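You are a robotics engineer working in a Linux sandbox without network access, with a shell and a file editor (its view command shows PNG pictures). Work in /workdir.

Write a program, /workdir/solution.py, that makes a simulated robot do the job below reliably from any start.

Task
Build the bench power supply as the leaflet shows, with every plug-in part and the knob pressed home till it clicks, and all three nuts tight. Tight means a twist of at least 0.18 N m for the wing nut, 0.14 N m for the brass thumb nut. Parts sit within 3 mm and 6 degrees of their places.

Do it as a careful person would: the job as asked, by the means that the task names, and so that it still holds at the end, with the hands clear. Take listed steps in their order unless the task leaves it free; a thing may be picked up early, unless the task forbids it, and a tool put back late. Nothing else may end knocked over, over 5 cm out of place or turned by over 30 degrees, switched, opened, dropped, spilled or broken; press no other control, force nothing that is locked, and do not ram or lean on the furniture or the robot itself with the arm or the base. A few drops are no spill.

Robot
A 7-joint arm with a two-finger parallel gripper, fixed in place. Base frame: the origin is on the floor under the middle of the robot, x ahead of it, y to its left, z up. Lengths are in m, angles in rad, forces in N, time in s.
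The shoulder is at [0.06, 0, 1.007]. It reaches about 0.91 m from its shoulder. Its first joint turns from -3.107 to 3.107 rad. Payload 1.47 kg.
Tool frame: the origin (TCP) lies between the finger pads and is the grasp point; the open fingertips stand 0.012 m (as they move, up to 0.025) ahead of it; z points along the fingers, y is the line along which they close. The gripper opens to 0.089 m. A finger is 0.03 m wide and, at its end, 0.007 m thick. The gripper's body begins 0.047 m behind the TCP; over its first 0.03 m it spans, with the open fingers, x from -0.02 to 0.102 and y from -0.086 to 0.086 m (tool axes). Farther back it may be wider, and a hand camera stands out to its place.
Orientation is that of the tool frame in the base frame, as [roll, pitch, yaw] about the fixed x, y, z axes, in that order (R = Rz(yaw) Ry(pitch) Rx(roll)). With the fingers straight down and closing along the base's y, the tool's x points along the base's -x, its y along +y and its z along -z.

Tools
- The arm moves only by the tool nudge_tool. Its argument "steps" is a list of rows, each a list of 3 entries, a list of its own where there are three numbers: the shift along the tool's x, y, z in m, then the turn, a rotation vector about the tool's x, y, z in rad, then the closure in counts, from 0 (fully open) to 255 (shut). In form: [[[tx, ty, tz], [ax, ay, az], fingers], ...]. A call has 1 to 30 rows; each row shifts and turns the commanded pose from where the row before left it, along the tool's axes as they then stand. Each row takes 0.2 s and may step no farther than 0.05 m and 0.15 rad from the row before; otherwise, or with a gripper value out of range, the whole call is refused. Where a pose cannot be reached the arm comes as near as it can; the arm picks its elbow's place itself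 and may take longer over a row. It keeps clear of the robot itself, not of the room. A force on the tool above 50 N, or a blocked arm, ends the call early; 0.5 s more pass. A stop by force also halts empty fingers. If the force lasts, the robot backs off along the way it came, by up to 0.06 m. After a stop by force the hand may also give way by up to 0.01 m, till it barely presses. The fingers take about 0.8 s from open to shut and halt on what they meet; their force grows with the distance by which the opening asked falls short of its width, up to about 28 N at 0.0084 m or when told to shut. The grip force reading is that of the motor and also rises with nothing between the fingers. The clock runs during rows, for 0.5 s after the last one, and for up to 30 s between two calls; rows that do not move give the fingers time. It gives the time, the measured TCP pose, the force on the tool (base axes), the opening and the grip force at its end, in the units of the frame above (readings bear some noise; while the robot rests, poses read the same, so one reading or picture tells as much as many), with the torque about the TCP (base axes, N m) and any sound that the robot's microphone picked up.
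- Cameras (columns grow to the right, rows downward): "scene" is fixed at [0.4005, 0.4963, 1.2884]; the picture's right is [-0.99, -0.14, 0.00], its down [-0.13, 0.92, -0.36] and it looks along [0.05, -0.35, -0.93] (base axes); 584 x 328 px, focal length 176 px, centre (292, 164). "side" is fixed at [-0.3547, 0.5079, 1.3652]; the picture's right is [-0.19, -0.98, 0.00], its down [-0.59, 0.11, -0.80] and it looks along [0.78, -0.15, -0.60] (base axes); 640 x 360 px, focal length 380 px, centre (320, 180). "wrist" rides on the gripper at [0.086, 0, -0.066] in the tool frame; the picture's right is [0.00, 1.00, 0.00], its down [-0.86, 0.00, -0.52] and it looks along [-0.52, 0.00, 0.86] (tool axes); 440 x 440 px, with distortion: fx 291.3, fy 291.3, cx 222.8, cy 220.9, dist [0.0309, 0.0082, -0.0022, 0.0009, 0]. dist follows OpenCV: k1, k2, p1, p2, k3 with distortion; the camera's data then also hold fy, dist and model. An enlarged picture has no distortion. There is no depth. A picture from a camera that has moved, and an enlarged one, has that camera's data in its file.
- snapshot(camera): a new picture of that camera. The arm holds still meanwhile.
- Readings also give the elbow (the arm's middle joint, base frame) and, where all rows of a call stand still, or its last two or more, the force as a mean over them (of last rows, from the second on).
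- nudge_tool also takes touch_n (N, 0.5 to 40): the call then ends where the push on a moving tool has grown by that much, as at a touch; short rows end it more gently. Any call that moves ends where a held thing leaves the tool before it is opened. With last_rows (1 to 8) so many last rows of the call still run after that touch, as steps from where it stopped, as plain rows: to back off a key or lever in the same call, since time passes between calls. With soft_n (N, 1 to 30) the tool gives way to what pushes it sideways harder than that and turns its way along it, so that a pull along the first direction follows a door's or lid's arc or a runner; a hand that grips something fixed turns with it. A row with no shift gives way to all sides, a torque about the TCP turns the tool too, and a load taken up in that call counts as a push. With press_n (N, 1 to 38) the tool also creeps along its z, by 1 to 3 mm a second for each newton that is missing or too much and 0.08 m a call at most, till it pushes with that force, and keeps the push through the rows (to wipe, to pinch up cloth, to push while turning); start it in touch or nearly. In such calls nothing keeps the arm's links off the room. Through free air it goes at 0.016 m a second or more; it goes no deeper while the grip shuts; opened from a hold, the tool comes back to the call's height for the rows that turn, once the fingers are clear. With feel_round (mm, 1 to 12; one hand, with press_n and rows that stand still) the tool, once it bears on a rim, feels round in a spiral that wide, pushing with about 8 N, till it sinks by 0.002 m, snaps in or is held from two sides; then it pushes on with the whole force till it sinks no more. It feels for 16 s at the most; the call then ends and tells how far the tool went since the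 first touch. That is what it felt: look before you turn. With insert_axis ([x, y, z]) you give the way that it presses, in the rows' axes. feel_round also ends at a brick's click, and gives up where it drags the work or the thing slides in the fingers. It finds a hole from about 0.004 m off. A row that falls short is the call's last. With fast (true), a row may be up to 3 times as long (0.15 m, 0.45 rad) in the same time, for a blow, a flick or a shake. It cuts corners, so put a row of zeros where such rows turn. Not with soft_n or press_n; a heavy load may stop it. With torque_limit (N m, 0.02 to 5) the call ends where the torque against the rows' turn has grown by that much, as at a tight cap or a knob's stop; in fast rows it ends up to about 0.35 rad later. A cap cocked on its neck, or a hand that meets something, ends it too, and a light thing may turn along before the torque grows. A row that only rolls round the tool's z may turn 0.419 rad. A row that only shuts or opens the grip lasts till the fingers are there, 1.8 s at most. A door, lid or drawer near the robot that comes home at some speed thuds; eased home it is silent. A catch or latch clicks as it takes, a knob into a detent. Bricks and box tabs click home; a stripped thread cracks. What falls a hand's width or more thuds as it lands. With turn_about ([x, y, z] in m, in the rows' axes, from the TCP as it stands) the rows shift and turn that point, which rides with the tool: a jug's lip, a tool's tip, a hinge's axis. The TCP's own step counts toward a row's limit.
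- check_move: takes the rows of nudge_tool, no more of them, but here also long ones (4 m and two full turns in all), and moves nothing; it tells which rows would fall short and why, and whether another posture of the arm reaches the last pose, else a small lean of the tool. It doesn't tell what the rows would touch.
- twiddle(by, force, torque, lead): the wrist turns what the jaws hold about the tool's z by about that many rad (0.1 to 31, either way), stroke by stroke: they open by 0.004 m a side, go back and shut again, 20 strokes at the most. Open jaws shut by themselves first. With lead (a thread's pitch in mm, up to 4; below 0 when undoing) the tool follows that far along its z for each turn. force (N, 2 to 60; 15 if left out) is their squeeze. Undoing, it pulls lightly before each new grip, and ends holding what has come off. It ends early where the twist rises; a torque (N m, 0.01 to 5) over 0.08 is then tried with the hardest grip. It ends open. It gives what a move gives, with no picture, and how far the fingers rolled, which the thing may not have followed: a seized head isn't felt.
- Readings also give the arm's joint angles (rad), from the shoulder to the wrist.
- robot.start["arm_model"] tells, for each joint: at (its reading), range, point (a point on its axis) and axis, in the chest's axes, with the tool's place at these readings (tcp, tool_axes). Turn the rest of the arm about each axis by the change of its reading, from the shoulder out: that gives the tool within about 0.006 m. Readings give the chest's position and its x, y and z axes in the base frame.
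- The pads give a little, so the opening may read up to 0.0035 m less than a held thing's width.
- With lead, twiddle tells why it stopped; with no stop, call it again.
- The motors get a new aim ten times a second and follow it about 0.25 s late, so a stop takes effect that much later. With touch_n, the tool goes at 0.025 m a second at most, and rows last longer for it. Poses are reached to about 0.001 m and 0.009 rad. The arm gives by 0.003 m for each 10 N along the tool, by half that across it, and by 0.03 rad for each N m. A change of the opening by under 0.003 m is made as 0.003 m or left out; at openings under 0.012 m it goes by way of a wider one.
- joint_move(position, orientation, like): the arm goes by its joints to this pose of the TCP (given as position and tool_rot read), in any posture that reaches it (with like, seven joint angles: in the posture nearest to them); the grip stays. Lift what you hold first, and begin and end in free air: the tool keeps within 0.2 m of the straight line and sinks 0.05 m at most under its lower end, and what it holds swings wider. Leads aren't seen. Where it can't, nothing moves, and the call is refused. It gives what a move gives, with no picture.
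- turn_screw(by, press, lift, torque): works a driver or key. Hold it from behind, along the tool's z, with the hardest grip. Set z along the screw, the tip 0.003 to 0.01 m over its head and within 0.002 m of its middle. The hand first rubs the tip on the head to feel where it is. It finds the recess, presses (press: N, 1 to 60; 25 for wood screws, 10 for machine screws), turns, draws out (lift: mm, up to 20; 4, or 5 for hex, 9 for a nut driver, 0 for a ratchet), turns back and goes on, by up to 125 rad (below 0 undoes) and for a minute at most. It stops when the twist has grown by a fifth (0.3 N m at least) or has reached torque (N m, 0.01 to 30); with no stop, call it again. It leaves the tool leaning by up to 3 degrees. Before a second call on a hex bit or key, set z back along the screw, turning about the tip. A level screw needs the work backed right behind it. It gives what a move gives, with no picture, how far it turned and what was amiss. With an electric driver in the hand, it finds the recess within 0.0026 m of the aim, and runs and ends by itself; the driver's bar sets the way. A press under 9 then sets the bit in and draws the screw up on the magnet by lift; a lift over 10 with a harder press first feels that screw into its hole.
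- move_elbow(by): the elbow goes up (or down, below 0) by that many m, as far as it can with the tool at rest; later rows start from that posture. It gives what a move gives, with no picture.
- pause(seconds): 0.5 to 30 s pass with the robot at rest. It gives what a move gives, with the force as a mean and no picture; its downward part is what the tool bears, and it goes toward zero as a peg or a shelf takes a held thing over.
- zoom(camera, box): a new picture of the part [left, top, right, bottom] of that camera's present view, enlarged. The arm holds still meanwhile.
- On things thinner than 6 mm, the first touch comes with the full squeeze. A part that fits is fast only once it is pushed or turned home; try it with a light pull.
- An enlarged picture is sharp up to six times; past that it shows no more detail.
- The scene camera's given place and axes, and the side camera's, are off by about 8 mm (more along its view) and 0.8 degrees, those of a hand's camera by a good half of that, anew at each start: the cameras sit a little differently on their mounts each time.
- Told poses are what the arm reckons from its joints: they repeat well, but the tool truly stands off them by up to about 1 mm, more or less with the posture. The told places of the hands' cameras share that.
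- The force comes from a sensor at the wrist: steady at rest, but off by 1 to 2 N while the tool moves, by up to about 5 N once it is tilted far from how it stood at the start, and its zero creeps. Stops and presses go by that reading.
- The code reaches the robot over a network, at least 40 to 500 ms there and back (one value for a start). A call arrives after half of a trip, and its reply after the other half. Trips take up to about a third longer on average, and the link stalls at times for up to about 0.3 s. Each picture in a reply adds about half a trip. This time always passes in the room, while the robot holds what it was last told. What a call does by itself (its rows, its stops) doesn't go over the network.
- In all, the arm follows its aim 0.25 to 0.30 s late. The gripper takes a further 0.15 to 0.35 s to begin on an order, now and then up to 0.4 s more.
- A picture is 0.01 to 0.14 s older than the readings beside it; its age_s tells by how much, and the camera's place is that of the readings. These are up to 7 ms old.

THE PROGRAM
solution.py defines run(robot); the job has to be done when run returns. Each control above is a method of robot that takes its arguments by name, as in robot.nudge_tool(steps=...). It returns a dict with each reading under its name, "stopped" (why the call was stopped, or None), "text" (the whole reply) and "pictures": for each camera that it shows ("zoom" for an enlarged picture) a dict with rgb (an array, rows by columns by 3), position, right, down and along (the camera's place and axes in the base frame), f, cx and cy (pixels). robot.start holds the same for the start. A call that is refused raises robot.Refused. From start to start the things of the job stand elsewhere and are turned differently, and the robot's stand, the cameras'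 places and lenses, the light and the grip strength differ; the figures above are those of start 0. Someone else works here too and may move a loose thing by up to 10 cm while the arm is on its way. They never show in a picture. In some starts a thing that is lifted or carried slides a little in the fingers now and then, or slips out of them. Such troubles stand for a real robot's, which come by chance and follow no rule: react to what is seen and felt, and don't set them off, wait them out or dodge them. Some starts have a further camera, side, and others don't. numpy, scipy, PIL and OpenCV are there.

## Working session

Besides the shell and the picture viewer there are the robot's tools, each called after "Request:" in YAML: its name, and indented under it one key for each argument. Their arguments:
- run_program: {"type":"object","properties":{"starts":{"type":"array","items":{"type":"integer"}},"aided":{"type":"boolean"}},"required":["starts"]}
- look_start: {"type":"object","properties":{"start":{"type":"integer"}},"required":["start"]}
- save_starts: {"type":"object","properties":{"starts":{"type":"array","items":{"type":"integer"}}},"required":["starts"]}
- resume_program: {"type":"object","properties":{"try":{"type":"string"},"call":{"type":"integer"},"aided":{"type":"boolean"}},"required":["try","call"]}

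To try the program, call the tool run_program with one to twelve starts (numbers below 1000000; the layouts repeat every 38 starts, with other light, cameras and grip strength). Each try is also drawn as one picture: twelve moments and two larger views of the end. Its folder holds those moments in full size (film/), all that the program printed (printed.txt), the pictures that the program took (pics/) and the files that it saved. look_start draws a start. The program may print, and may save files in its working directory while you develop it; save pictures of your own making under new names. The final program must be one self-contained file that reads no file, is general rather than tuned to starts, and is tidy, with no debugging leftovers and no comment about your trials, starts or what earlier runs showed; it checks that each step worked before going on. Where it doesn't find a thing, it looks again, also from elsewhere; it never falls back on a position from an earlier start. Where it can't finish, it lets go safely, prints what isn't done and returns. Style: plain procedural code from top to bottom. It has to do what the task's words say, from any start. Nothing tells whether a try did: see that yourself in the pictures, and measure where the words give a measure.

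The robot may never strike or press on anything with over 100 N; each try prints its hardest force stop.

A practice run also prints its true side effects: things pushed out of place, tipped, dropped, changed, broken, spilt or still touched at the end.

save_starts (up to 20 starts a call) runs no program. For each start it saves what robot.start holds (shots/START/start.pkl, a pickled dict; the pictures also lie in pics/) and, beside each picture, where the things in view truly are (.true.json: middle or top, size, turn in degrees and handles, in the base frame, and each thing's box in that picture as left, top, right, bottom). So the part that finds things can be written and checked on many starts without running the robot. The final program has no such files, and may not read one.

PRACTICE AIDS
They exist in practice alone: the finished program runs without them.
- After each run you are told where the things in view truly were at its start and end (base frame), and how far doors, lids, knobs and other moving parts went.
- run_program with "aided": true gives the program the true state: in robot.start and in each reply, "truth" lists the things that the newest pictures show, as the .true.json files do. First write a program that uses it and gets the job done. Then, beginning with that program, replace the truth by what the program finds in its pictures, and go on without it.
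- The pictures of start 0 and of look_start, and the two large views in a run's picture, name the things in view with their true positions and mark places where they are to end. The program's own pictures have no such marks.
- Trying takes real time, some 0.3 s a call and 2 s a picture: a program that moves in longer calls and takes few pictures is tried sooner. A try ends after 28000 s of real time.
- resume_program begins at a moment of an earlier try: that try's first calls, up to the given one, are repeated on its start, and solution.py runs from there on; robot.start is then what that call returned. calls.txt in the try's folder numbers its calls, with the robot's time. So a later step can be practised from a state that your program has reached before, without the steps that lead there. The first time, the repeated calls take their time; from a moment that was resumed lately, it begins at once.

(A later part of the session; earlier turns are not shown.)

```bash
cd /workdir && cat src/c_edges.py src/d_find.py
```

```text
# ---------------------------------------------------------------- fitting a shape to edges

def project(view, points):
    """Pixels and depths of points of the bench frame."""
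    local = (points - view['camera'][:3, 3]) @ view['camera'][:3, :3]
    depth = np.maximum(local[..., 2], 1.0)
    return local[..., :2] * (view['f'] / depth)[..., None] + view['centre'], depth


def within(view, pixels, border=0):
    height, width = view['rgb'].shape[:2]
    return ((pixels >= border) & (pixels <= np.array([width, height]) - 1 - border)).all(-1)


def outline(shape, pose, view, screens=()):
    """The shape's edge points that the view sees: indices, places in the shape's frame."""
    rows = shape['edges']
    eye = apply(inverse(pose), view['camera'][:3, 3])
    rays = unit(eye - rows[:, :3])
    first, second, fillet = rows[:, 6:9], rows[:, 9:12], rows[:, 12:13]
    facing_a, facing_b = np.sum(rays * first, 1), np.sum(rays * second, 1)
    bend = np.sum(first * second, 1)
    rim = facing_a * facing_b < 0
    crease = (np.minimum(facing_a, facing_b) > 0.12) & (bend < 0.85)
    end_on = np.abs(np.sum(rays * rows[:, 3:6], 1)) > 0.97
    outward = unit(np.cross(rows[:, 3:6], rays))
    outward *= np.sign(np.sum(outward * (first + second), 1))[:, None]
    outward[~rim] = unit(first + second)[~rim]
    points = rows[:, :3] + fillet * (outward - (first + second) / (1 + bend)[:, None])
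    seen = np.where((rim | crease) & ~end_on)[0]
    seen = seen[within(view, project(view, apply(pose, points[seen]))[0], 4)]
    seen = seen[~hidden(shape['solids'], rows[seen, :3], eye)]
    seen = seen[~hidden(screens, apply(pose, rows[seen, :3]), view['camera'][:3, 3])]
    return seen, points[seen]


def match_edges(shape, pose, view, reach, screens=()):
    """For each edge point, the nearest clear edge of the picture within reach (mm)."""
    seen, points = outline(shape, pose, view, screens)
    if len(seen) == 0:
        return None
    pixels, depth = project(view, apply(pose, points))
    ahead = project(view, apply(pose, points + shape['edges'][seen, 3:6]))[0] - pixels
    scale = view['f'] / np.median(depth)
    along = unit(ahead)
    across = along[:, ::-1] * [-1, 1]
    span = max(2.5, reach * scale)
    pitch = max(0.7, span / 14)
    steps = np.arange(-int(span / pitch) - 2, int(span / pitch) + 3) * pitch
    line = pixels[:, None] + across[:, None] * steps[None, :, None]
    picture = view['smooth'] if pitch > 1.5 else view['tone']
    profile = sum(cv2.remap(picture, (line + along[:, None] * side).astype('f4'), None,
                            cv2.INTER_LINEAR, borderMode=cv2.BORDER_REPLICATE)
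                  for side in np.array([-1, 0, 1]) * max(1.2, 0.3 * scale)) / 3
    slope = np.linalg.norm(profile[:, 2:] - profile[:, :-2], axis=2) / (2 * pitch)
    left, middle, right = slope[:, :-2], slope[:, 1:-1], slope[:, 2:]
    strength = middle / (middle + 6.0) * ((middle >= left) & (middle > right) & (middle > 1.5))
    best = np.argmax(strength * np.exp(-0.5 * (steps[2:-2] / (0.75 * span)) ** 2), 1)
    left, middle, right, strength = (a[np.arange(len(best)), best]
                                     for a in (left, middle, right, strength))
    fraction = 0.5 * (left - right) / np.minimum(left - 2 * middle + right, -1e-6)
    offset = steps[2:-2][best] + np.clip(fraction, -0.5, 0.5) * pitch
    return dict(view=view, seen=seen, points=points, across=across, scale=scale,
                found=pixels + across * offset[:, None], strength=strength,
                length=shape['edges'][seen, 13] * np.linalg.norm(ahead, axis=1) / scale)


def misfit(match, pose):
    """How far (mm) the edges found lie beside the edges of the shape at this pose."""
    pixels = project(match['view'], apply(pose, match['points']))[0]
    return np.sum((pixels - match['found']) * match['across'], 1) / match['scale']


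def solve(errors, weights, size, reach, prior):
    """Robust Gauss-Newton; prior(x) gives extra errors that are not down-weighted."""
    x = np.zeros(size)
    probes = np.eye(size) * 1e-5
    error, extra = errors(x), prior(x)
    slopes = np.array([errors(p) - error for p in probes]).T / 1e-5
    extra_slopes = np.array([prior(p) - extra for p in probes]).T / 1e-5
    for width in (1.0, 0.6, 0.4, 0.3, 0.25):
        w = weights / (1 + ((error + slopes @ x) / (width * reach)) ** 2) ** 2
        x = -np.linalg.solve(slopes.T @ (slopes * w[:, None]) + extra_slopes.T @ extra_slopes,
                             slopes.T @ (w * error) + extra_slopes.T @ extra)
    return x


def fit_edges(shape, pose, views, reaches=(2.5, 1.5, 1.0, 0.6, 0.5), screens=(), belief=None):
    """Refines a pose; belief(pose) gives errors for what else is known about it."""
    damping = np.array([1, 1, 1, 10, 10, 10]) * 0.25
    for reach in reaches:
        matches = [match_edges(shape, pose, v, reach, [*screens, *v['screens']]) for v in views]
        matches = [m for m in matches if m]
        if not matches:
            break
        step = solve(
            lambda x: np.concatenate([misfit(m, pose @ twist(x)) for m in matches]),
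            np.concatenate([m['strength'] * m['length'] for m in matches]), 6, reach,
            lambda x: np.r_[x * damping, belief(pose @ twist(x)) if belief else []])
        pose = pose @ twist(step)
    return pose


def edge_support(shape, pose, views, screens=()):
    """The length (mm) of the shape's edges that the views confirm, and the length in view."""
    confirmed = total = 0.0
    for view in views:
        m = match_edges(shape, pose, view, 0.6, [*screens, *view['screens']])
        if m:
            near = np.exp(-0.5 * (misfit(m, pose) / max(0.3, 0.8 / m['scale'])) ** 2)
            confirmed += np.sum(m['length'] * near * np.minimum(1, m['strength'] / 0.4))
            total += m['length'].sum()
    return confirmed, total


def edge_share(shape, pose, views, screens=()):
    confirmed, length = edge_support(shape, pose, views, screens)
    return confirmed / (length + 1)


def scan_edges(shape, poses, shifts, view, screens=()):
    """For each pose and each shift of it, how well the shape's outline lies on edges of the picture."""
    across, down = (cv2.Sobel(view['tone'], -1, *order) / 8 for order in ((1, 0), (0, 1)))
    slopes = [np.linalg.norm(across * np.cos(a) + down * np.sin(a), axis=2) for a in np.arange(8) * np.pi / 8]
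    ridges = np.array([s / (s + 5) - cv2.GaussianBlur(s / (s + 5), (0, 0), 5) for s in slopes])
    scores = np.zeros((len(poses), len(shifts)))
    for row, pose in zip(scores, poses):
        seen, points = outline(shape, pose, view, [*screens, *view['screens']])
        seen, points = seen[::len(seen) // 160 + 1], points[::len(seen) // 160 + 1]
        ahead = np.subtract(*(project(view, apply(pose, points + k * shape['edges'][seen, 3:6]))[0] for k in (1, 0)))
        way = np.round(np.arctan2(-ahead[:, 0], ahead[:, 1]) * 8 / np.pi).astype(int) % 8
        length = shape['edges'][seen, 13] * np.linalg.norm(ahead, axis=1)
        pixels = (project(view, apply(pose, points) + shifts[:, None])[0] + 0.5).astype(int)
        x, y = np.moveaxis(np.clip(pixels, 0, np.array(ridges.shape[:0:-1]) - 1), 2, 0)
        row[:] = ridges[way, y, x] @ length / (length.sum() + 1)
    return scores


# ---------------------------------------------------------------- finding a shape by its colours

# How each material looks, from shade to gleam, in a picture where the plate is PLATE.
PLATE = np.array([125.0, 145.0, 165.0])
LOOKS = {
    'plate': [(42, 48, 53), (125, 145, 165), (160, 184, 205)],
    'mat': [(42, 58, 46), (108, 152, 128), (135, 190, 158)],
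    'wood': [(75, 56, 36), (200, 159, 109), (250, 208, 150)],
    'board': [(80, 48, 20), (197, 120, 46), (222, 133, 30), (150, 88, 22), (175, 112, 64), (235, 160, 98)],
    'black': [(48, 36, 26), (12, 11, 9), (50, 50, 50), (106, 103, 103)],
    'hole': [(10, 9, 7), (40, 36, 22), (100, 96, 88)],
    'core': [(110, 42, 5), (60, 18, 3), (18, 15, 13), (88, 84, 87)],
    'white': [(66, 67, 62), (130, 125, 110), (162, 158, 147), (255, 250, 244), (310, 310, 305)],
    'ivory': [(100, 70, 40), (147, 125, 90), (230, 225, 207), (290, 288, 275), (130, 125, 105)],
    'steel': [(45, 45, 42), (120, 112, 92), (190, 180, 160), (330, 330, 330), (200, 205, 210),
              (95, 110, 120), (50, 60, 62)],
    'red': [(65, 28, 29), (142, 38, 34), (255, 72, 60), (190, 78, 78), (255, 110, 105), (295, 190, 190)],
    'rubber': [(65, 28, 22), (188, 90, 76), (235, 130, 115)],
    'copper': [(45, 24, 12), (95, 39, 9), (193, 87, 27), (260, 165, 95)],
    'orange': [(85, 46, 30), (180, 104, 68), (150, 80, 32), (280, 165, 72), (300, 190, 95), (275, 220, 172)],
    'yellow': [(88, 74, 32), (230, 202, 110), (268, 243, 97), (305, 270, 155), (245, 236, 170)],
    'brass': [(48, 33, 8), (62, 62, 28), (90, 80, 38), (215, 162, 48), (250, 195, 66), (290, 260, 115),
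              (330, 330, 270)],
    'green': [(32, 54, 35), (60, 97, 63), (110, 198, 108), (120, 202, 128), (160, 240, 170)],
    'card': [(30, 48, 26), (55, 106, 69), (95, 155, 108), (120, 165, 138)],
    'blue': [(27, 41, 58), (43, 68, 105), (66, 108, 184), (90, 132, 208), (138, 175, 238)],
    'purple': [(36, 29, 47), (75, 57, 96), (156, 104, 200), (172, 106, 220), (175, 128, 215), (215, 170, 250)],
}
MATERIALS = list(LOOKS)
BACKGROUNDS = ('wood', 'mat', 'plate', 'board')


def likelihoods(gain):
    """For 32 levels of red, green and blue, the log-likelihood of each material."""
    levels = lattice(*[np.arange(32) * 8 + 3.5] * 3)[:, [1, 0, 2]].astype('f4')
    table = []
    for looks in LOOKS.values():
        chain = np.vstack([np.linspace(a, b, int(np.abs(np.subtract(a, b)).max() / 9) + 2)
                           for a, b in zip(looks, looks[1:])])
        chain = np.minimum(chain * gain, 252).astype('f4')
        squares = np.sum(levels ** 2, 1)[:, None] - 2 * levels @ chain.T + np.sum(chain ** 2, 1)
        table.append(-0.5 * (squares / (5.5 + 0.03 * chain.max(1)) ** 2).min(1))
    return np.maximum(np.array(table).T, -8)


def silhouette(view, solid):
    """The corners, in pixels, of as much of a solid as lies before the camera, or None."""
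    corners = np.vstack([solid['low'], solid['high']])
    depth = (corners - view['camera'][:3, 3]) @ view['camera'][:3, 2] - 15
    front, back = depth > 0, depth <= 0
    if front.any():
        share = (depth[front, None] / (depth[front, None] - depth[back]))[..., None]
        cuts = corners[front, None] * (1 - share) + corners[back] * share
        pixels = project(view, np.vstack([corners[front], cuts.reshape(-1, 3)]))[0]
        if (pixels.max(0) > 0).all() and (pixels.min(0) < view['rgb'].shape[1::-1]).all():
            return cv2.convexHull(np.round(pixels).astype('i4'))
    return None


def paint(view, picture, solids, value):
    for corners in (silhouette(view, solid) for solid in solids):
        if corners is not None:
            cv2.fillConvexPoly(picture, corners, value)
    return picture


def explain(view, explained, mask, colour):
    """Notes that this colour is to be expected in and round the mask."""
    at = np.flatnonzero(cv2.dilate(mask, np.ones((5, 5))))
    fits = view['table'][view['levels'].flat[at], MATERIALS.index(colour)] if colour in LOOKS else -1
    explained.flat[at] = np.maximum(explained.flat[at], fits)


def read_colours(job, view):
    """Sets the view's colour table, for the exposure that the bench's own surfaces show."""
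    ground = np.full(view['rgb'].shape[:2], 255, 'u1')
    for solid in GROUND + moved(BOARD, job['board']):
        paint(view, ground, [solid], MATERIALS.index(solid['colour']))
    sight = np.zeros_like(ground)
    sight[1:-1, 1:-1] = 1
    paint(view, sight, view['screens'], 0)
    ratios = [np.ones(1)]
    for name in BACKGROUNDS:
        shown = view['tone'][::3, ::3][(ground + 1)[::3, ::3] * sight[::3, ::3] == MATERIALS.index(name) + 1]
        ratio = shown / LOOKS[name][1] / job['cast']
        ratios.append(ratio[ratio.max(1) < 1.3 * ratio.min(1), 1])
    gain = job['cast'] * np.median(np.concatenate(ratios))
    view.update(table=likelihoods(gain), levels=(view['tone'].astype('i4') // 8) @ [1024, 32, 1],
                sight=sight, gain=gain, ground=ground)
    view['bare'] = np.where(ground == 255, -1, np.maximum(view['table'].max(1) - 2.5, -4)[view['levels']])
    for name in BACKGROUNDS:
        explain(view, view['bare'], (ground == MATERIALS.index(name)).astype('u1'), name)


def expect(job, view, solids):
    """Sets, for each pixel, how well the bench and these solids explain it."""
    if 'table' not in view:
        read_colours(job, view)
    view['explained'] = view['bare'].copy()
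    for colour in {s['colour'] for s in solids}:
        mask = paint(view, np.zeros_like(view['sight']), [s for s in solids if s['colour'] == colour], 1)
        explain(view, view['explained'], mask, colour)


def evidence(view, points, materials):
    """How much each point's pixel speaks for its material, and whether it is in sight."""
    pixels = project(view, points)[0] + 0.5
    height, width = view['levels'].shape
    at = (np.clip(pixels[..., 1], 0, height - 1).astype('i4') * width
          + np.clip(pixels[..., 0], 0, width - 1).astype('i4'))
    fits = view['table'].take(view['levels'].take(at) * len(MATERIALS) + materials)
    return np.maximum(fits - view['explained'].take(at), -2.5), view['sight'].take(at)


def colour_scores(shape, poses, views):
    """The evidence over the shape's silhouette at each pose, and the silhouette's area (mm2)."""
    own_points, own_areas, materials = shape['faces']
    turned = np.swapaxes(poses[:, :3, :3], 1, 2).astype('f4')
    points, areas = own_points @ turned + poses[:, None, :3, 3].astype('f4'), own_areas @ turned
    score = area = count = 0.0
    for view in views:
        rays = view['camera'][:3, 3].astype('f4') - points
        facing = np.einsum('ijk,ijk->ij', areas, rays) * view['range'] ** 2
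        facing /= np.linalg.norm(rays.mean(1, keepdims=True), axis=2) ** 3
        value, in_sight = evidence(view, points, materials)
        weight = np.maximum(facing, 0) * in_sight
        if len(poses) == 1:
            eye = apply(inverse(poses[0]), view['camera'][:3, 3])
            weight *= ~hidden(shape['solids'], own_points + 0.1 * unit(own_areas), eye)
        score, area, count = score + weight * value, area + weight, count + in_sight
    count = np.maximum(count, 1)
    return np.sum(score / count, 1), np.sum(area / count, 1)


def jiggle(poses, centre, shifts, turns):
    """Copies of each pose, shifted at random and turned at random about the shape's centre."""
    random = np.random.default_rng(int(abs(poses.sum()) * 1e3))
    poses = np.repeat(poses[:, None], 24, 1)
    sizes = random.uniform(0.2, 1, (*poses.shape[:2], 1)) * (np.arange(24) > 0)[:, None]
    spin = Rotation.from_rotvec((random.normal(size=(*poses.shape[:2], 3)) * sizes
                                 * np.radians(turns)).reshape(-1, 3)).as_matrix()
    pivots = poses[..., :3, :3] @ centre + poses[..., :3, 3]
    poses[..., :3, :3] = spin.reshape(*poses.shape[:2], 3, 3) @ poses[..., :3, :3]
    poses[..., :3, 3] = (pivots + random.normal(size=pivots.shape) * sizes * shifts
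                         - poses[..., :3, :3] @ centre)
    return poses


def climb(poses, centre, score, shifts, turns, rounds=12):
    """Random hill climbing from each of the poses."""
    for size in np.geomspace(1, 0.2, rounds):
        tries = jiggle(poses, centre, np.multiply(shifts, size), np.multiply(turns, size))
        scores = score(tries.reshape(-1, 4, 4)).reshape(len(poses), -1)
        poses = tries[np.arange(len(poses)), scores.argmax(1)]
    return poses, scores.max(1)


def resting_turns(shape):
    """One rotation for each side that the shape can rest on, the upright one first."""
    ups = [(0, 0, 1), (0, 0, -1), (0, 1, 0), (1, 0, 0), (0, -1, 0), (-1, 0, 0)]
    ups = ups[:{0: 3, 1: 6, 2: 4}[shape['symmetry']]]
    turns = [np.eye(3), turn((1, 0, 0), 180), *[swing(up, UP) for up in ups[2:]]]
    return turns[:1] + turns[2:] if shape['reversible'] else turns


def likely_places(shape, views, floor, low, high):
    """Up to four places within the bounds where the shape's main colour is seen."""
    xs, ys = np.arange(low[0], high[0], 2.0), np.arange(low[1], high[1], 2.0)
    grid = lattice(xs, ys, [0])
    grid[:, 2] = height_at(floor[0], grid) + min(shape['radius'] / 2, 14)
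    total, count = 0.0, 0.5
    for view in views:
        value, in_sight = evidence(view, grid, MATERIALS.index(shape['colour']))
        total, count = total + np.maximum(value, -0.3) * in_sight, count + in_sight
    heat = cv2.GaussianBlur((total / count).reshape(len(ys), len(xs)), (0, 0), min(shape['radius'] / 5, 6))
    peaks = np.flatnonzero((heat == cv2.dilate(heat, np.ones((13, 13)))) & (heat > max(0.1, 0.3 * heat.max())))
    return grid[peaks[np.argsort(-heat.flat[peaks])[:4]]]


def seeing(views, point):
    return [v for v in views if within(v, project(v, point)[0], -30)]


def resting_scores(shape, poses, views, floor):
    """The colour evidence, less a penalty for sinking into the floor or floating over it."""
    gap = np.maximum(-headroom(floor[0], poses, shape['body']), headroom(floor[1], poses, shape['hull']))
    return colour_scores(shape, poses, views)[0] - np.maximum(gap - 1, 0) * shape['radius'] * 2


def flat_poses(shape, place, views, floor):
    """The likely poses of a shape that lies flat near a place, as score, side and pose."""
    def score(poses):
        return resting_scores(shape, poses, views, floor)

    starts, sides, mark = [], [], np.array(shape.get('mark', shape['middle']))
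    for side, rest in enumerate(resting_turns(shape)):
        yaws = range(0, 360, 20) if shape['symmetry'] or abs(rest[2, 2]) < 0.5 else [0]
        poses = np.array([frame(place + (x, y, 0), turn(UP, yaw) @ rest) @ frame(-mark)
                          for yaw in yaws for x in (-6, 0, 6) for y in (-6, 0, 6)])
        poses[:, 2, 3] -= headroom(floor[0], poses, shape['body'])
        scores = score(poses).reshape(len(yaws), 9)
        best = scores.max(1)
        peaks = np.flatnonzero((best >= np.roll(best, 1)) & (best >= np.roll(best, -1)))
        for i in sorted(peaks, key=lambda i: -best[i])[:4]:
            starts.append(poses[9 * i + scores[i].argmax()])
            sides.append(side)
    poses, scores = climb(np.array(starts), mark, score, 3.0, (0, 0, 10), 7)
    return list(zip(scores, sides, poses))


def in_holder(pose):
    return pose[2, 2] > 0.95 and inside(HOLDERS, apply(pose, [(0, 0, -4)])).any()


def bearing_points(shape, pose):
    """The points that a shape may rest on; in a holder its pins bear nothing."""
    return shape['body' if in_holder(pose) else 'hull']


def at_rest(shape, pose, floor, flat):
    """A belief that the shape stays on what is under it, and with the same side up if it is flat."""
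    points = bearing_points(shape, pose)
    under = height_at(floor[0], apply(pose, points))

    def belief(other):
        gap = (apply(other, points)[:, 2] - under).min()
        return np.r_[3 * gap / np.hypot(1, gap / 6), (other[2, :3] - pose[2, :3]) * 1000 * flat]
    return belief


def merit(shape, pose, views, screens, flat=True):
    """Colour and edge evidence for a pose, as shares of what could be had, and in all."""
    score, area = np.ravel(colour_scores(shape, pose[None], views))
    colour, edges = score / (area + 1) / 2.5, edge_share(shape, pose, views, screens)
    return dict(pose=pose, area=area, colour=colour, edges=edges, flat=flat,
                total=area ** 0.6 * (colour + 0.3) * (edges if flat else edges - 0.045))


def refine(shape, start, views, floor, screens, flat):
    """The pose that a rough one leads to, lying flat or leaning."""
    def score(poses):
        return resting_scores(shape, poses, views, floor)

    pose = climb(start[None], shape['middle'], score, 2.0, (0, 0, 4) if flat else 5, 7)[0][0]
    pose = fit_edges(shape, pose, views, (1.8, 1.2, 0.9, 0.7) if flat else (3, 2.2, 1.6, 1.2, 0.9, 0.7),
                     screens, at_rest(shape, pose, floor, flat))
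    return merit(shape, pose, views, screens, flat)


def leanings(shape, pose):
    """The pose, tipped by a good bit in each of four ways."""
    middle = apply(pose, shape['middle'])
    along = unit(pose[:3, 2] * [1, 1, 0] if abs(pose[2, 2]) < 0.7 else pose[:3, 0] * [1, 1, 0])
    return [frame(middle, turn(axis, angle)) @ frame(-middle) @ pose
            for axis in (along, np.cross(UP, along)) for angle in (-24, 24)]


def floor_of(job):
    """The height of the fixed things, narrowed and widened a little."""
    heights = draw_heights(job['ground'].copy(), fixtures(job))
    return -widen(-heights, 1.5), widen(heights, 1.5)


def near(solids, point, distance):
    return [s for s in solids if np.max(s['normals'] @ point - s['offsets']) < distance]


def find_part(job, part, views, low, high):
    """The best pose of a part within the bounds, as merit() gives it, or None."""
    shape, known = part['shape'], fixtures(job) + solids_of(others(job, part))
    for view in views:
        expect(job, view, known + FURNITURE)
    found = []
    for number, place in enumerate(likely_places(shape, views, job['floor'], low, high)):
        found += [(score, (number, side), pose)
                  for score, side, pose in flat_poses(shape, place, seeing(views, place), job['floor'])]
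    found.sort(key=lambda f: -f[0])
    chosen, tried = [], []
    for score, side, pose in found:
        if score > max(0, 0.5 * found[0][0]) and tried.count(side) < 2 and len(tried) < 9:
            chosen.append(pose)
            tried += [side] * (1 if shape['symmetry'] else 2)

    def rate(pose, flat):
        middle = apply(pose, shape['middle'])
        return refine(shape, pose, seeing(views, middle), job['floor'], near(known, middle, 45), flat)

    if part['pose'] is not None and seeing(views, middle_of(part)):
        chosen.append(part['pose'])
    rated = sorted((rate(pose, True) for pose in chosen), key=lambda r: -r['total'])
    for first in rated[:4]:
        if first['total'] > 0.7 * rated[0]['total'] and not (in_holder(first['pose']) and first['edges'] > 0.6):
            tipped = leanings(shape, first['pose']) if rated[0]['edges'] < 0.68 else []
            rated += [rate(pose, False) for pose in (first['pose'], *tipped)]
    return max(rated, key=lambda r: r['total'], default=None)
```

```bash
cd /workdir && cat src/e_arm.py src/f_look.py
```

```text
# ---------------------------------------------------------------- the arm

class Setback(Exception):
    """A step did not work; the message says what was seen or felt."""


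def arm_model(start):
    model, chest = start['arm_model'], np.array(start['chest position'])
    return dict(at=np.array(model['at']), range=np.array(model['range']),
                points=(np.array(model['point']) + chest) * 1000, axes=unit(model['axis']),
                tool=told_pose(start))


def told_pose(reply):
    return frame(np.array(reply['position']) * 1000,
                 Rotation.from_euler('xyz', reply['tool_rot']).as_matrix())


def tool_pose(job):
    return inverse(job['bench']) @ told_pose(job['reply'])


def shoulder(job):
    return apply(inverse(job['bench']), job['arm']['points'][0])


def forward(job, angles):
    """The tool's pose and each joint's point and axis, in the bench frame."""
    arm, pose = job['arm'], inverse(job['bench'])
    turns = Rotation.from_rotvec(arm['axes'] * (angles - arm['at'])[:, None]).as_matrix()
    points, axes = np.zeros((7, 3)), np.zeros((7, 3))
    for i, (point, rotation) in enumerate(zip(arm['points'], turns)):
        points[i], axes[i] = apply(pose, point), pose[:3, :3] @ arm['axes'][i]
        pose = pose @ frame(point - rotation @ point, rotation)
    return pose @ arm['tool'], points, axes


def posture(job, pose, roll_limit=2.75):
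    """Joint angles for the pose with the elbow up and clear of the room, or None."""
    x, y = apply(job['bench'], pose[:3, 3] - 250 * pose[:3, 2])[:2] - job['arm']['points'][0, :2]
    angles = np.array([np.arctan2(y, x), 0.0, 0.0, 1.7, 0.0, 1.2, 0.0])
    low, high = job['arm']['range'].T + [[0.08], [-0.08]]
    low[[3, 4, 6]], high[[4, 6]] = (0.35, -2.2, -9), (2.2, 9)
    now = forward(job, angles)[0]
    relative = now[:3, :3].T @ swing(pose[:3, 2], now[:3, 2]) @ pose[:3, :3]
    angles[6] = np.arctan2(relative[1, 0], relative[0, 0])
    for _ in range(30):
        now, points, axes = forward(job, angles)
        error = np.r_[(pose - now)[:3, 3] / 300, rotation_vector(pose[:3, :3] @ now[:3, :3].T)]
        if np.linalg.norm(error) < 1e-3:
            angles[6] = (angles[6] + np.pi) % (2 * np.pi) - np.pi
            links = np.vstack([np.linspace(points[3], points[5], 6), points[6]])
            clear = (links[:, 2] - 60 > height_at(job['skyline'], links)).all()
            return angles if clear and abs(angles[6]) < roll_limit else None
        slopes = np.vstack([np.cross(axes, now[:3, 3] - points).T / 300, axes.T]) * [1, 1, 0.3, 1, 1, 1, 1]
        step = slopes.T @ np.linalg.solve(slopes @ slopes.T + 3e-4 * np.eye(6), error)
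        step[2] *= 0.3
        angles = np.clip(angles + step * min(1.0, 0.5 / np.abs(step).max()), low, high)
    return None


def counts(gap):
    return int(np.clip(round(255 * (1 - gap / OPEN)), 0, 255))


def rows_through(job, poses, stride, sweep=0.14):
    rows, last = [], job['aim']
    for pose in poses:
        shift, spin = (pose - last)[:3, 3], rotation_vector(last[:3, :3].T @ pose[:3, :3])
        count = int(max(np.linalg.norm(shift) / stride, np.linalg.norm(spin) / sweep)) + 1
        for k in range(count):
            axes = last[:3, :3] @ Rotation.from_rotvec(spin * k / count).as_matrix()
            rows.append([(axes.T @ shift / count / 1000).tolist(), (spin / count).tolist(),
                         counts(job['gap'])])
        last = pose
    return rows


def listen(job):
    """Counts the clicks heard, and notices if the held part has left the fingers."""
    reply, part = job['reply'], job['held']
    job['clicks'] += any(line.startswith('heard') and ('snap' in line or 'click' in line)
                         for line in reply['text'].splitlines())
    if part and ('left the tool' in (reply['stopped'] or '')
                 or reply['finger_gap'] * 1000 < job['move']['width'] / 2):
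        lose(part, apply(tool_pose(job) @ job['in_hand'], part['shape']['middle']))
        job.update(held=None, aim=tool_pose(job))
        raise Setback(f'the {part["name"]} slipped out of the fingers')


def nudge(job, rows, **options):
    """Runs the rows and keeps track of the commanded pose; gives the reason for a stop, or None."""
    for first in range(0, len(rows), 30):
        start = job['aim']
        job['reply'] = job['robot'].nudge_tool(steps=rows[first:first + 30], **options)
        listen(job)
        for shift, spin, _ in rows[first:first + 30]:
            job['aim'] = job['aim'] @ twist(np.r_[np.multiply(shift, 1000), spin])
        if job['reply']['stopped'] or 'press_n' in options:
            way = options.get('insert_axis', unit((inverse(start) @ job['aim'])[:3, 3]))
            way = job['aim'][:3, :3] @ way
            job['aim'] = shifted(job['aim'], way * ((tool_pose(job) - job['aim'])[:3, 3] @ way))
            mend_aim(job, 1.0)
            return job['reply']['stopped']
    return None


def mend_aim(job, share):
    """Where the tool is further from the aim than the motors' steps explain, the aim is wrong."""
    error = inverse(job['aim']) @ tool_pose(job)
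    shift, spin = error[:3, 3], rotation_vector(error)
    job['aim'] = job['aim'] @ twist(share * np.r_[shift * (np.linalg.norm(shift) > 0.85),
                                                  spin * (np.linalg.norm(spin) > 0.0075)])


def still(job, count=1):
    return [[[0, 0, 0], [0, 0, 0], counts(job['gap'])]] * count


def travel(job, *poses, stride=40.0):
    """Straight moves through free air, which have to arrive."""
    stopped = nudge(job, rows_through(job, poses, stride))
    if stopped:
        raise Setback(f'the move was stopped: {stopped}')
    mend_aim(job, 0.6)
    if np.linalg.norm((tool_pose(job) - poses[-1])[:3, 3]) > 12:
        job['aim'] = tool_pose(job)
        raise Setback('the arm fell short of its aim')


def set_gap(job, gap):
    """Opens or shuts the fingers; gives the opening that they come to."""
    job['gap'] = gap
    nudge(job, still(job, 2))
    return job['reply']['finger_gap'] * 1000


def swing_to(job, pose, angles):
    """A move by the joints, high over the bench."""
    told = job['bench'] @ pose
    try:
        job['reply'] = job['robot'].joint_move(
            position=(told[:3, 3] / 1000).tolist(), like=angles.tolist(),
            orientation=Rotation.from_matrix(told[:3, :3]).as_euler('xyz').tolist())
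    except job['robot'].Refused as refusal:
        raise Setback(f'no way to the pose: {refusal}') from None
    listen(job)
    job['aim'] = tool_pose(job) if job['reply']['stopped'] else pose
    if job['reply']['stopped']:
        raise Setback(f'the move was stopped: {job["reply"]["stopped"]}')


def hand_points(job):
    gap = job['reply']['finger_gap'] * 1000
    points = [finger_points(gap, gap), BODY_POINTS]
    if job['held']:
        points.append(apply(job['in_hand'], job['held']['shape']['edges'][::4, :3]))
    return np.vstack(points)


def go(job, goal, maps):
    """Up, across and down to a pose. A load is carried low, on a straight line if the arm can."""
    angles = posture(job, goal, 2.95)
    if angles is None:
        raise Setback('the pose is out of reach')
    start, now, points = job['aim'], np.array(job['reply']['joint angles']), hand_points(job)
    count = int(max(np.linalg.norm((goal - start)[:2, 3]) / 36, np.abs(angles - now).sum() / 0.3,
                    np.abs(angles - now).max() / 0.13)) + 2
    arc = np.array([forward(job, now + (angles - now) * s)[0] for s in np.linspace(0, 1, count)])
    line = arc.copy()
    line[:, :3, 3] = np.linspace(start[:3, 3], goal[:3, 3], count)
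    line[0], line[-1] = start, goal
    between = np.concatenate([[shifted(a, (b - a)[:3, 3] * s) for a, b in zip(line, line[1:])]
                              for s in (0, 0.33, 0.67, 1)])
    if job['held'] or np.abs(angles - now).max() < 0.25:
        if headroom(maps[9.0], between, points).min() < 10:
            line[:, 2, 3] = (between[:, 2, 3] + 12 - headroom(maps[9.0], between, points)).max()
        line[1:-1, 2, 3] = np.maximum(line[1:-1, 2, 3], line[[0, -1], 2, 3].min())
        if follows(job, line):
            for leg in ([line[0]], line[1:], [goal]):
                if len(leg) > 1 or abs((leg[0] - job['aim'])[2, 3]) > 1:
                    travel(job, *leg)
            return
    lift = max(0.0, 45 - min(headroom(maps[9.0], arc, points).min(),
                             headroom(maps[9.0], between, points).min()))
    if lift > 0:
        travel(job, raised(start, lift))
    swing_to(job, raised(goal, lift), angles)
    if lift > 0:
        travel(job, goal)


def follows(job, poses):
    """Whether the arm can follow straight moves through the poses."""
    poses = poses[::-1][::len(poses) // 14 + 1][::-1]
    rows = rows_through(job, poses, 1000.0, 3.0)
    return 'would fall short' not in job['robot'].check_move(steps=rows)


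# ---------------------------------------------------------------- looking

def camera_of(job, told):
    return inverse(job['bench']) @ told @ job['mount']


def make_view(job, picture, distance):
    axes = Rotation.from_matrix(np.array([picture['right'], picture['down'], picture['along']]).T)
    told = frame(np.array(picture['position']) * 1000, axes.as_matrix())
    tone = picture['rgb'].astype('f4')
    gap = job['reply']['finger_gap'] * 1000
    return dict(rgb=picture['rgb'], f=picture['f'], told=told, range=distance, camera=camera_of(job, told),
                centre=np.array([picture['cx'], picture['cy']]) - 0.5,
                tone=cv2.GaussianBlur(tone, (0, 0), 0.7), smooth=cv2.GaussianBlur(tone, (0, 0), 1.6),
                screens=moved(finger_solids(gap), tool_pose(job)))


def look(job, target=None, radius=None):
    """An enlarged picture of the hand's camera, of all within the radius round the target."""
    lens = job['lens']
    size = lens['rgb'].shape[0]
    half, middle, distance = size / 2, np.array([size, size]) / 2, 450.0
    if target is not None:
        x, y, z = apply(inverse(tool_pose(job) @ LENS @ job['mount']), target)
        distance = float(np.linalg.norm([x, y, z]))
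        half = np.clip(lens['f'] * radius * distance / z ** 2, size / 12, half)
        middle = np.clip(np.array([x, y]) * lens['f'] / z + [lens['cx'], lens['cy']], half, size - half)
    (left, top), side = (middle - half).astype(int).tolist(), int(2 * half)
    reply = job['robot'].zoom(camera='wrist', box=[left, top, left + side, top + side])
    return make_view(job, reply['pictures']['zoom'], distance)


def viewpoint(target, eye, heading, dip=8.0):
    """The tool pose that puts the camera at the eye, on the heading's side of the hand."""
    along = unit(target - eye)
    right = unit(np.cross(along, heading))
    axes = np.array([right, np.cross(along, right), along]).T @ turn((1, 0, 0), -dip)
    return frame(eye, axes) @ inverse(LENS)


def go_to_see(job, target, distance, bearing, slant, maps, heading=None):
    """Brings the camera near the wanted line of sight; bearing 0 is from beyond the target."""
    outward = unit((target - shoulder(job)) * [1, 1, 0])
    wanted = turn(UP, bearing) @ (outward * np.sin(np.radians(slant)) + UP * np.cos(np.radians(slant)))
    side = (bearing + 180) % 360 - 180
    headings = [turn(UP, yaw) @ outward
                for yaw in (np.clip(side, -110, 110) if slant > 25 else 0, np.clip(side, -50, 50), 0)]
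    for retreat in (0.0, 0.15, 0.3, 0.45, 0.6):
        eye = target + unit(wanted - outward * retreat) * distance
        for ahead in headings if heading is None else [heading, *headings]:
            pose = viewpoint(target, eye, ahead)
            if headroom(maps[9.0], pose, hand_points(job)) > 20 and posture(job, pose) is not None:
                go(job, pose, maps)
                return
    raise Setback('no place to look from')


def board_in(view):
    """The orange oblong's pose and the colour of the blue plate round it, or None."""
    red, green, blue = np.moveaxis(view['tone'] + 5, 2, 0)
    orange = ((red > 1.3 * green) & (green > 1.35 * blue)).astype('u1')
    plate = (blue > 1.12 * red) & (blue > 0.98 * green)
    orange = cv2.morphologyEx(orange, cv2.MORPH_CLOSE, np.ones((5, 5)))
    eye, axes = view['camera'][:3, 3], view['camera'][:3, :3]
    for contour in sorted(cv2.findContours(orange, cv2.RETR_EXTERNAL, cv2.CHAIN_APPROX_NONE)[0],
                          key=cv2.contourArea, reverse=True)[:5]:
        patch = cv2.fillConvexPoly(np.zeros_like(orange), cv2.convexHull(contour), 1)
        border = cv2.dilate(patch, np.ones((21, 21))) > cv2.dilate(patch, np.ones((7, 7)))
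        if patch.sum() < 2000 or plate[border].mean() < 0.35 or not within(view, contour, 2).all():
            continue
        rays = np.c_[(contour[:, 0] - view['centre']) / view['f'], np.ones(len(contour))] @ axes.T
        middle, sides, angle = cv2.minAreaRect((1000 * rays[:, :2] / -rays[:, 2:]).astype('f4'))
        if 1.45 < max(sides) / min(sides) < 1.75:
            drop = 1000 * (262 + 164) / sum(sides)
            place = eye + np.r_[np.array(middle) / 1000, -1] * drop
            return (frame(place, turn(UP, angle + 90 * (sides[1] > sides[0]))),
                    np.median(view['tone'][border & plate], 0))
    return None


def level(pose):
    return pose[:2, 2] * 2000


def align(job, shape, pose, views, shift, yaw):
    """Fits a level shape whose pose is known to within about this shift (mm) and yaw (degrees)."""
    for view in views:
        expect(job, view, [])
    poses, scores = climb(np.array([pose] * 4), shape['middle'], lambda p: colour_scores(shape, p, views)[0],
                          shift, (0, 0, yaw), 16)
    return fit_edges(shape, poses[scores.argmax()], views, (2, 1.5, 1, 0.8), belief=level)


def move_frame(job, change, views=()):
    """Takes a pose of the bench frame as its new origin."""
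    job['bench'], job['aim'] = job['bench'] @ change, inverse(change) @ job['aim']
    for view in views:
        view.update(screens=moved(view['screens'], inverse(change)), camera=camera_of(job, view['told']))
        view.pop('table', None)


def recognise_board(job, view, board, plate):
    """Makes the board the origin of the bench frame, if its sockets are where they belong."""
    sockets, before = job['sockets'], job['bench']
    job['cast'] = plate / PLATE / (plate / PLATE)[1]
    guesses = []
    for yaw in (0, 180):
        guess = before @ board @ frame(axes=turn(UP, yaw)) @ frame(-BOARD_MIDDLE)
        move_frame(job, inverse(job['bench']) @ guess, [view])
        pose = align(job, sockets, frame(), [view], 6.0, 1.5)
        guesses.append((merit(sockets, pose, [view], [])['colour'], guess @ pose))
    share, best = max(guesses, key=lambda g: g[0])
    debug('board', [round(g[0], 2) for g in guesses])
    move_frame(job, inverse(job['bench']) @ (best if share > 0.4 else before))
    return share > 0.4


def find_bench(job):
    """Looks round from high up till the board is seen."""
    centre = shoulder(job)
    for radius, height in ((470, 260), (380, 330), (560, 220)):
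        for bearing in (22, 60, -20, -65):
            outward = turn(UP, bearing) @ [1, 0, 0]
            eye = centre + outward * (radius - 60) + UP * height
            pose = viewpoint(centre + outward * radius - UP * 250, eye, outward)
            angles = posture(job, pose)
            if angles is None:
                continue
            lift = centre[2] + 80 - tool_pose(job)[2, 3]
            if lift > 0:
                travel(job, raised(tool_pose(job), lift))
            swing_to(job, pose, angles)
            seen = board_in(look(job))
            if seen and recognise_board(job, look(job, seen[0][:3, 3], 170), *seen):
                job['skyline'] = widen(job['ground'], 45)
                return
    raise Setback('the board is nowhere to be seen')


def fit_mount(job, views):
    """Finds the camera's error on its mount and the board's pose that make the views agree.
    Each view may also be shifted a little, as the arm's own error differs with its posture."""
    sockets = job['sockets']
    poses = [align(job, sockets, frame(), [view], 6.0, 1.0) for view in views]
    stiffness = np.r_[[0.2] * 3, [60] * 3, [0.2] * 3, [60] * 3, [2.0] * 3 * len(views)]
    for reach in (20.0, 3.0, 2.0, 2.0, 1.5, 1.0, 0.8):
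        matches = [match_edges(sockets, p, v, min(reach, 1.0), v['screens']) for p, v in zip(poses, views)]

        def placed(x):
            return [v['camera'] @ inverse(twist(x[6:12])) @ inverse(v['camera']) @ shifted(twist(x[:6]), s)
                    for v, s in zip(views, x[12:].reshape(-1, 3))]

        step = solve(lambda x: np.concatenate([misfit(m, p) for m, p in zip(matches, placed(x))]),
                     np.concatenate([m['strength'] * m['length'] for m in matches]), len(stiffness), reach,
                     lambda x: np.r_[x * stiffness, 20 * level(job['bench'] @ twist(x[:6]))])
        job['mount'] = job['mount'] @ twist(step[6:12])
        move_frame(job, twist(step[:6]), views)
        poses = [frame(shift) for shift in step[12:].reshape(-1, 3)]
    support = [edge_share(sockets, pose, [view]) for pose, view in zip(poses, views)]
    debug('calibrate', np.round(support, 2), np.round(job['mount'][:3, 3], 2), np.round(np.degrees(rotation_vector(job['mount'])), 2), np.round(job['bench'][:3, 3], 2), np.round(np.degrees(rotation_vector(job['bench'])), 2), np.round(np.linalg.norm(step[12:].reshape(-1, 3), axis=1), 2))
    return np.median(support) > 0.6 and np.median(np.abs(step[12:])) < 1.0


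def calibrate(job):
    """Looks at the board from all sides, to learn how the camera sits on its mount."""
    maps = height_maps(job)
    for distance in (290, 320, 260):
        views = []
        for bearing, slant in ((0, 0), (100, 42), (60, 30), (180, 15), (-60, 30), (-100, 42)):
            go_to_see(job, BOARD_MIDDLE, distance, bearing, slant, maps)
            views.append(look(job, BOARD_MIDDLE, 125))
        if fit_mount(job, views):
            return
    raise Setback('the views of the board do not agree')


def fit_plate(job, views):
    """Makes the plate the origin of the bench frame; the board has some play on it."""
    plate = align(job, job['holders'], frame(), views, 1.5, 1.0)
    debug('plate', np.round(plate[:3, 3], 2), np.round(np.degrees(rotation_vector(plate)), 2), round(np.divide(*edge_support(job['holders'], plate, views)), 2))
    move_frame(job, plate, views)
    job['board'] = inverse(plate)
    job['floor'] = floor_of(job)


ZONES = np.array([(-285, 100, 0), (10, 100, 0), (325, 100, 0)], float)
DESK = ((-445, -85), (520, 290))

# The order in which parts are sought, the plainest first, and the stretch of x to try first.
SEARCH = {
    'meter panel': (-110, 110),
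    **dict.fromkeys(['transformer', 'rubber pad', 'clamp disc', 'rectifier', 'yellow fuse', 'red fuse',
                     'knob', 'wing nut'], (-445, -100)),
    **dict.fromkeys(['regulator card', 'capacitor', 'purple relay', 'orange relay', 'white relay',
                     'terminal block', 'thumb nut', 'spacer'], (100, 520)),
}


def survey_views(job, middle, bearings):
    """Pictures of a third of the desk, in four tiles from each of the sides."""
    maps, views = height_maps(job), []
    for bearing in bearings:
        go_to_see(job, middle, 420, bearing, 17, maps, heading=(0, 1, 0))
        views += [look(job, middle + (x, y, 0), 108) for x in (-92, 92) for y in (-92, 92)]
    return views


def convincing(found):
    return found is not None and found['edges'] > 0.42 and found['colour'] > 0


def note_pose(job, part, pose):
    """Notes where a loose part is; one that seems to float or sink a little is on what is under it."""
    gap = float(headroom(job['floor'][0], pose, bearing_points(part['shape'], pose)))
    part['pose'] = raised(pose, -gap if abs(gap) < 6.5 else 0)


def survey(job):
    """Finds the plate and the parts, each first on its own side and then anywhere."""
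    views = [survey_views(job, middle, (-90, 90)) for middle in ZONES]
    fit_plate(job, sum(views, []))
    for anywhere in (False, True):
        for part in sorted(job['parts'], key=lambda p: list(SEARCH).index(p['name'])):
            left, right = (DESK[0][0], DESK[1][0]) if anywhere else SEARCH[part['name']]
            if part['pose'] is None:
                shown = [v for middle, some in zip(ZONES, views) if left < middle[0] < right for v in some]
                found = find_part(job, part, shown, (left, DESK[0][1]), (right, DESK[1][1]))
                debug_found('survey', job, part, found, shown)
                part['last'] = np.array([(left + right) / 2, 100, 0])
                if convincing(found):
                    note_pose(job, part, found['pose'])


def new_job(robot):
    ground = draw_heights(np.full(MAP_SIZE, DESK_TOP, 'f4'), GROUND + FURNITURE)
    return dict(robot=robot, reply=robot.start, arm=arm_model(robot.start), gap=OPEN,
                bench=frame(), board=frame(), mount=frame(), aim=told_pose(robot.start),
                lens=robot.start['pictures']['wrist'],
                parts=make_parts(), held=None, clicks=0, cast=np.ones(3), sockets=make_shape(SOCKETS, 2.5, 3000),
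                holders=make_shape(HOLDERS, 2.0, 1500), ground=ground, skyline=np.full(MAP_SIZE, -1e4, 'f4'))
```

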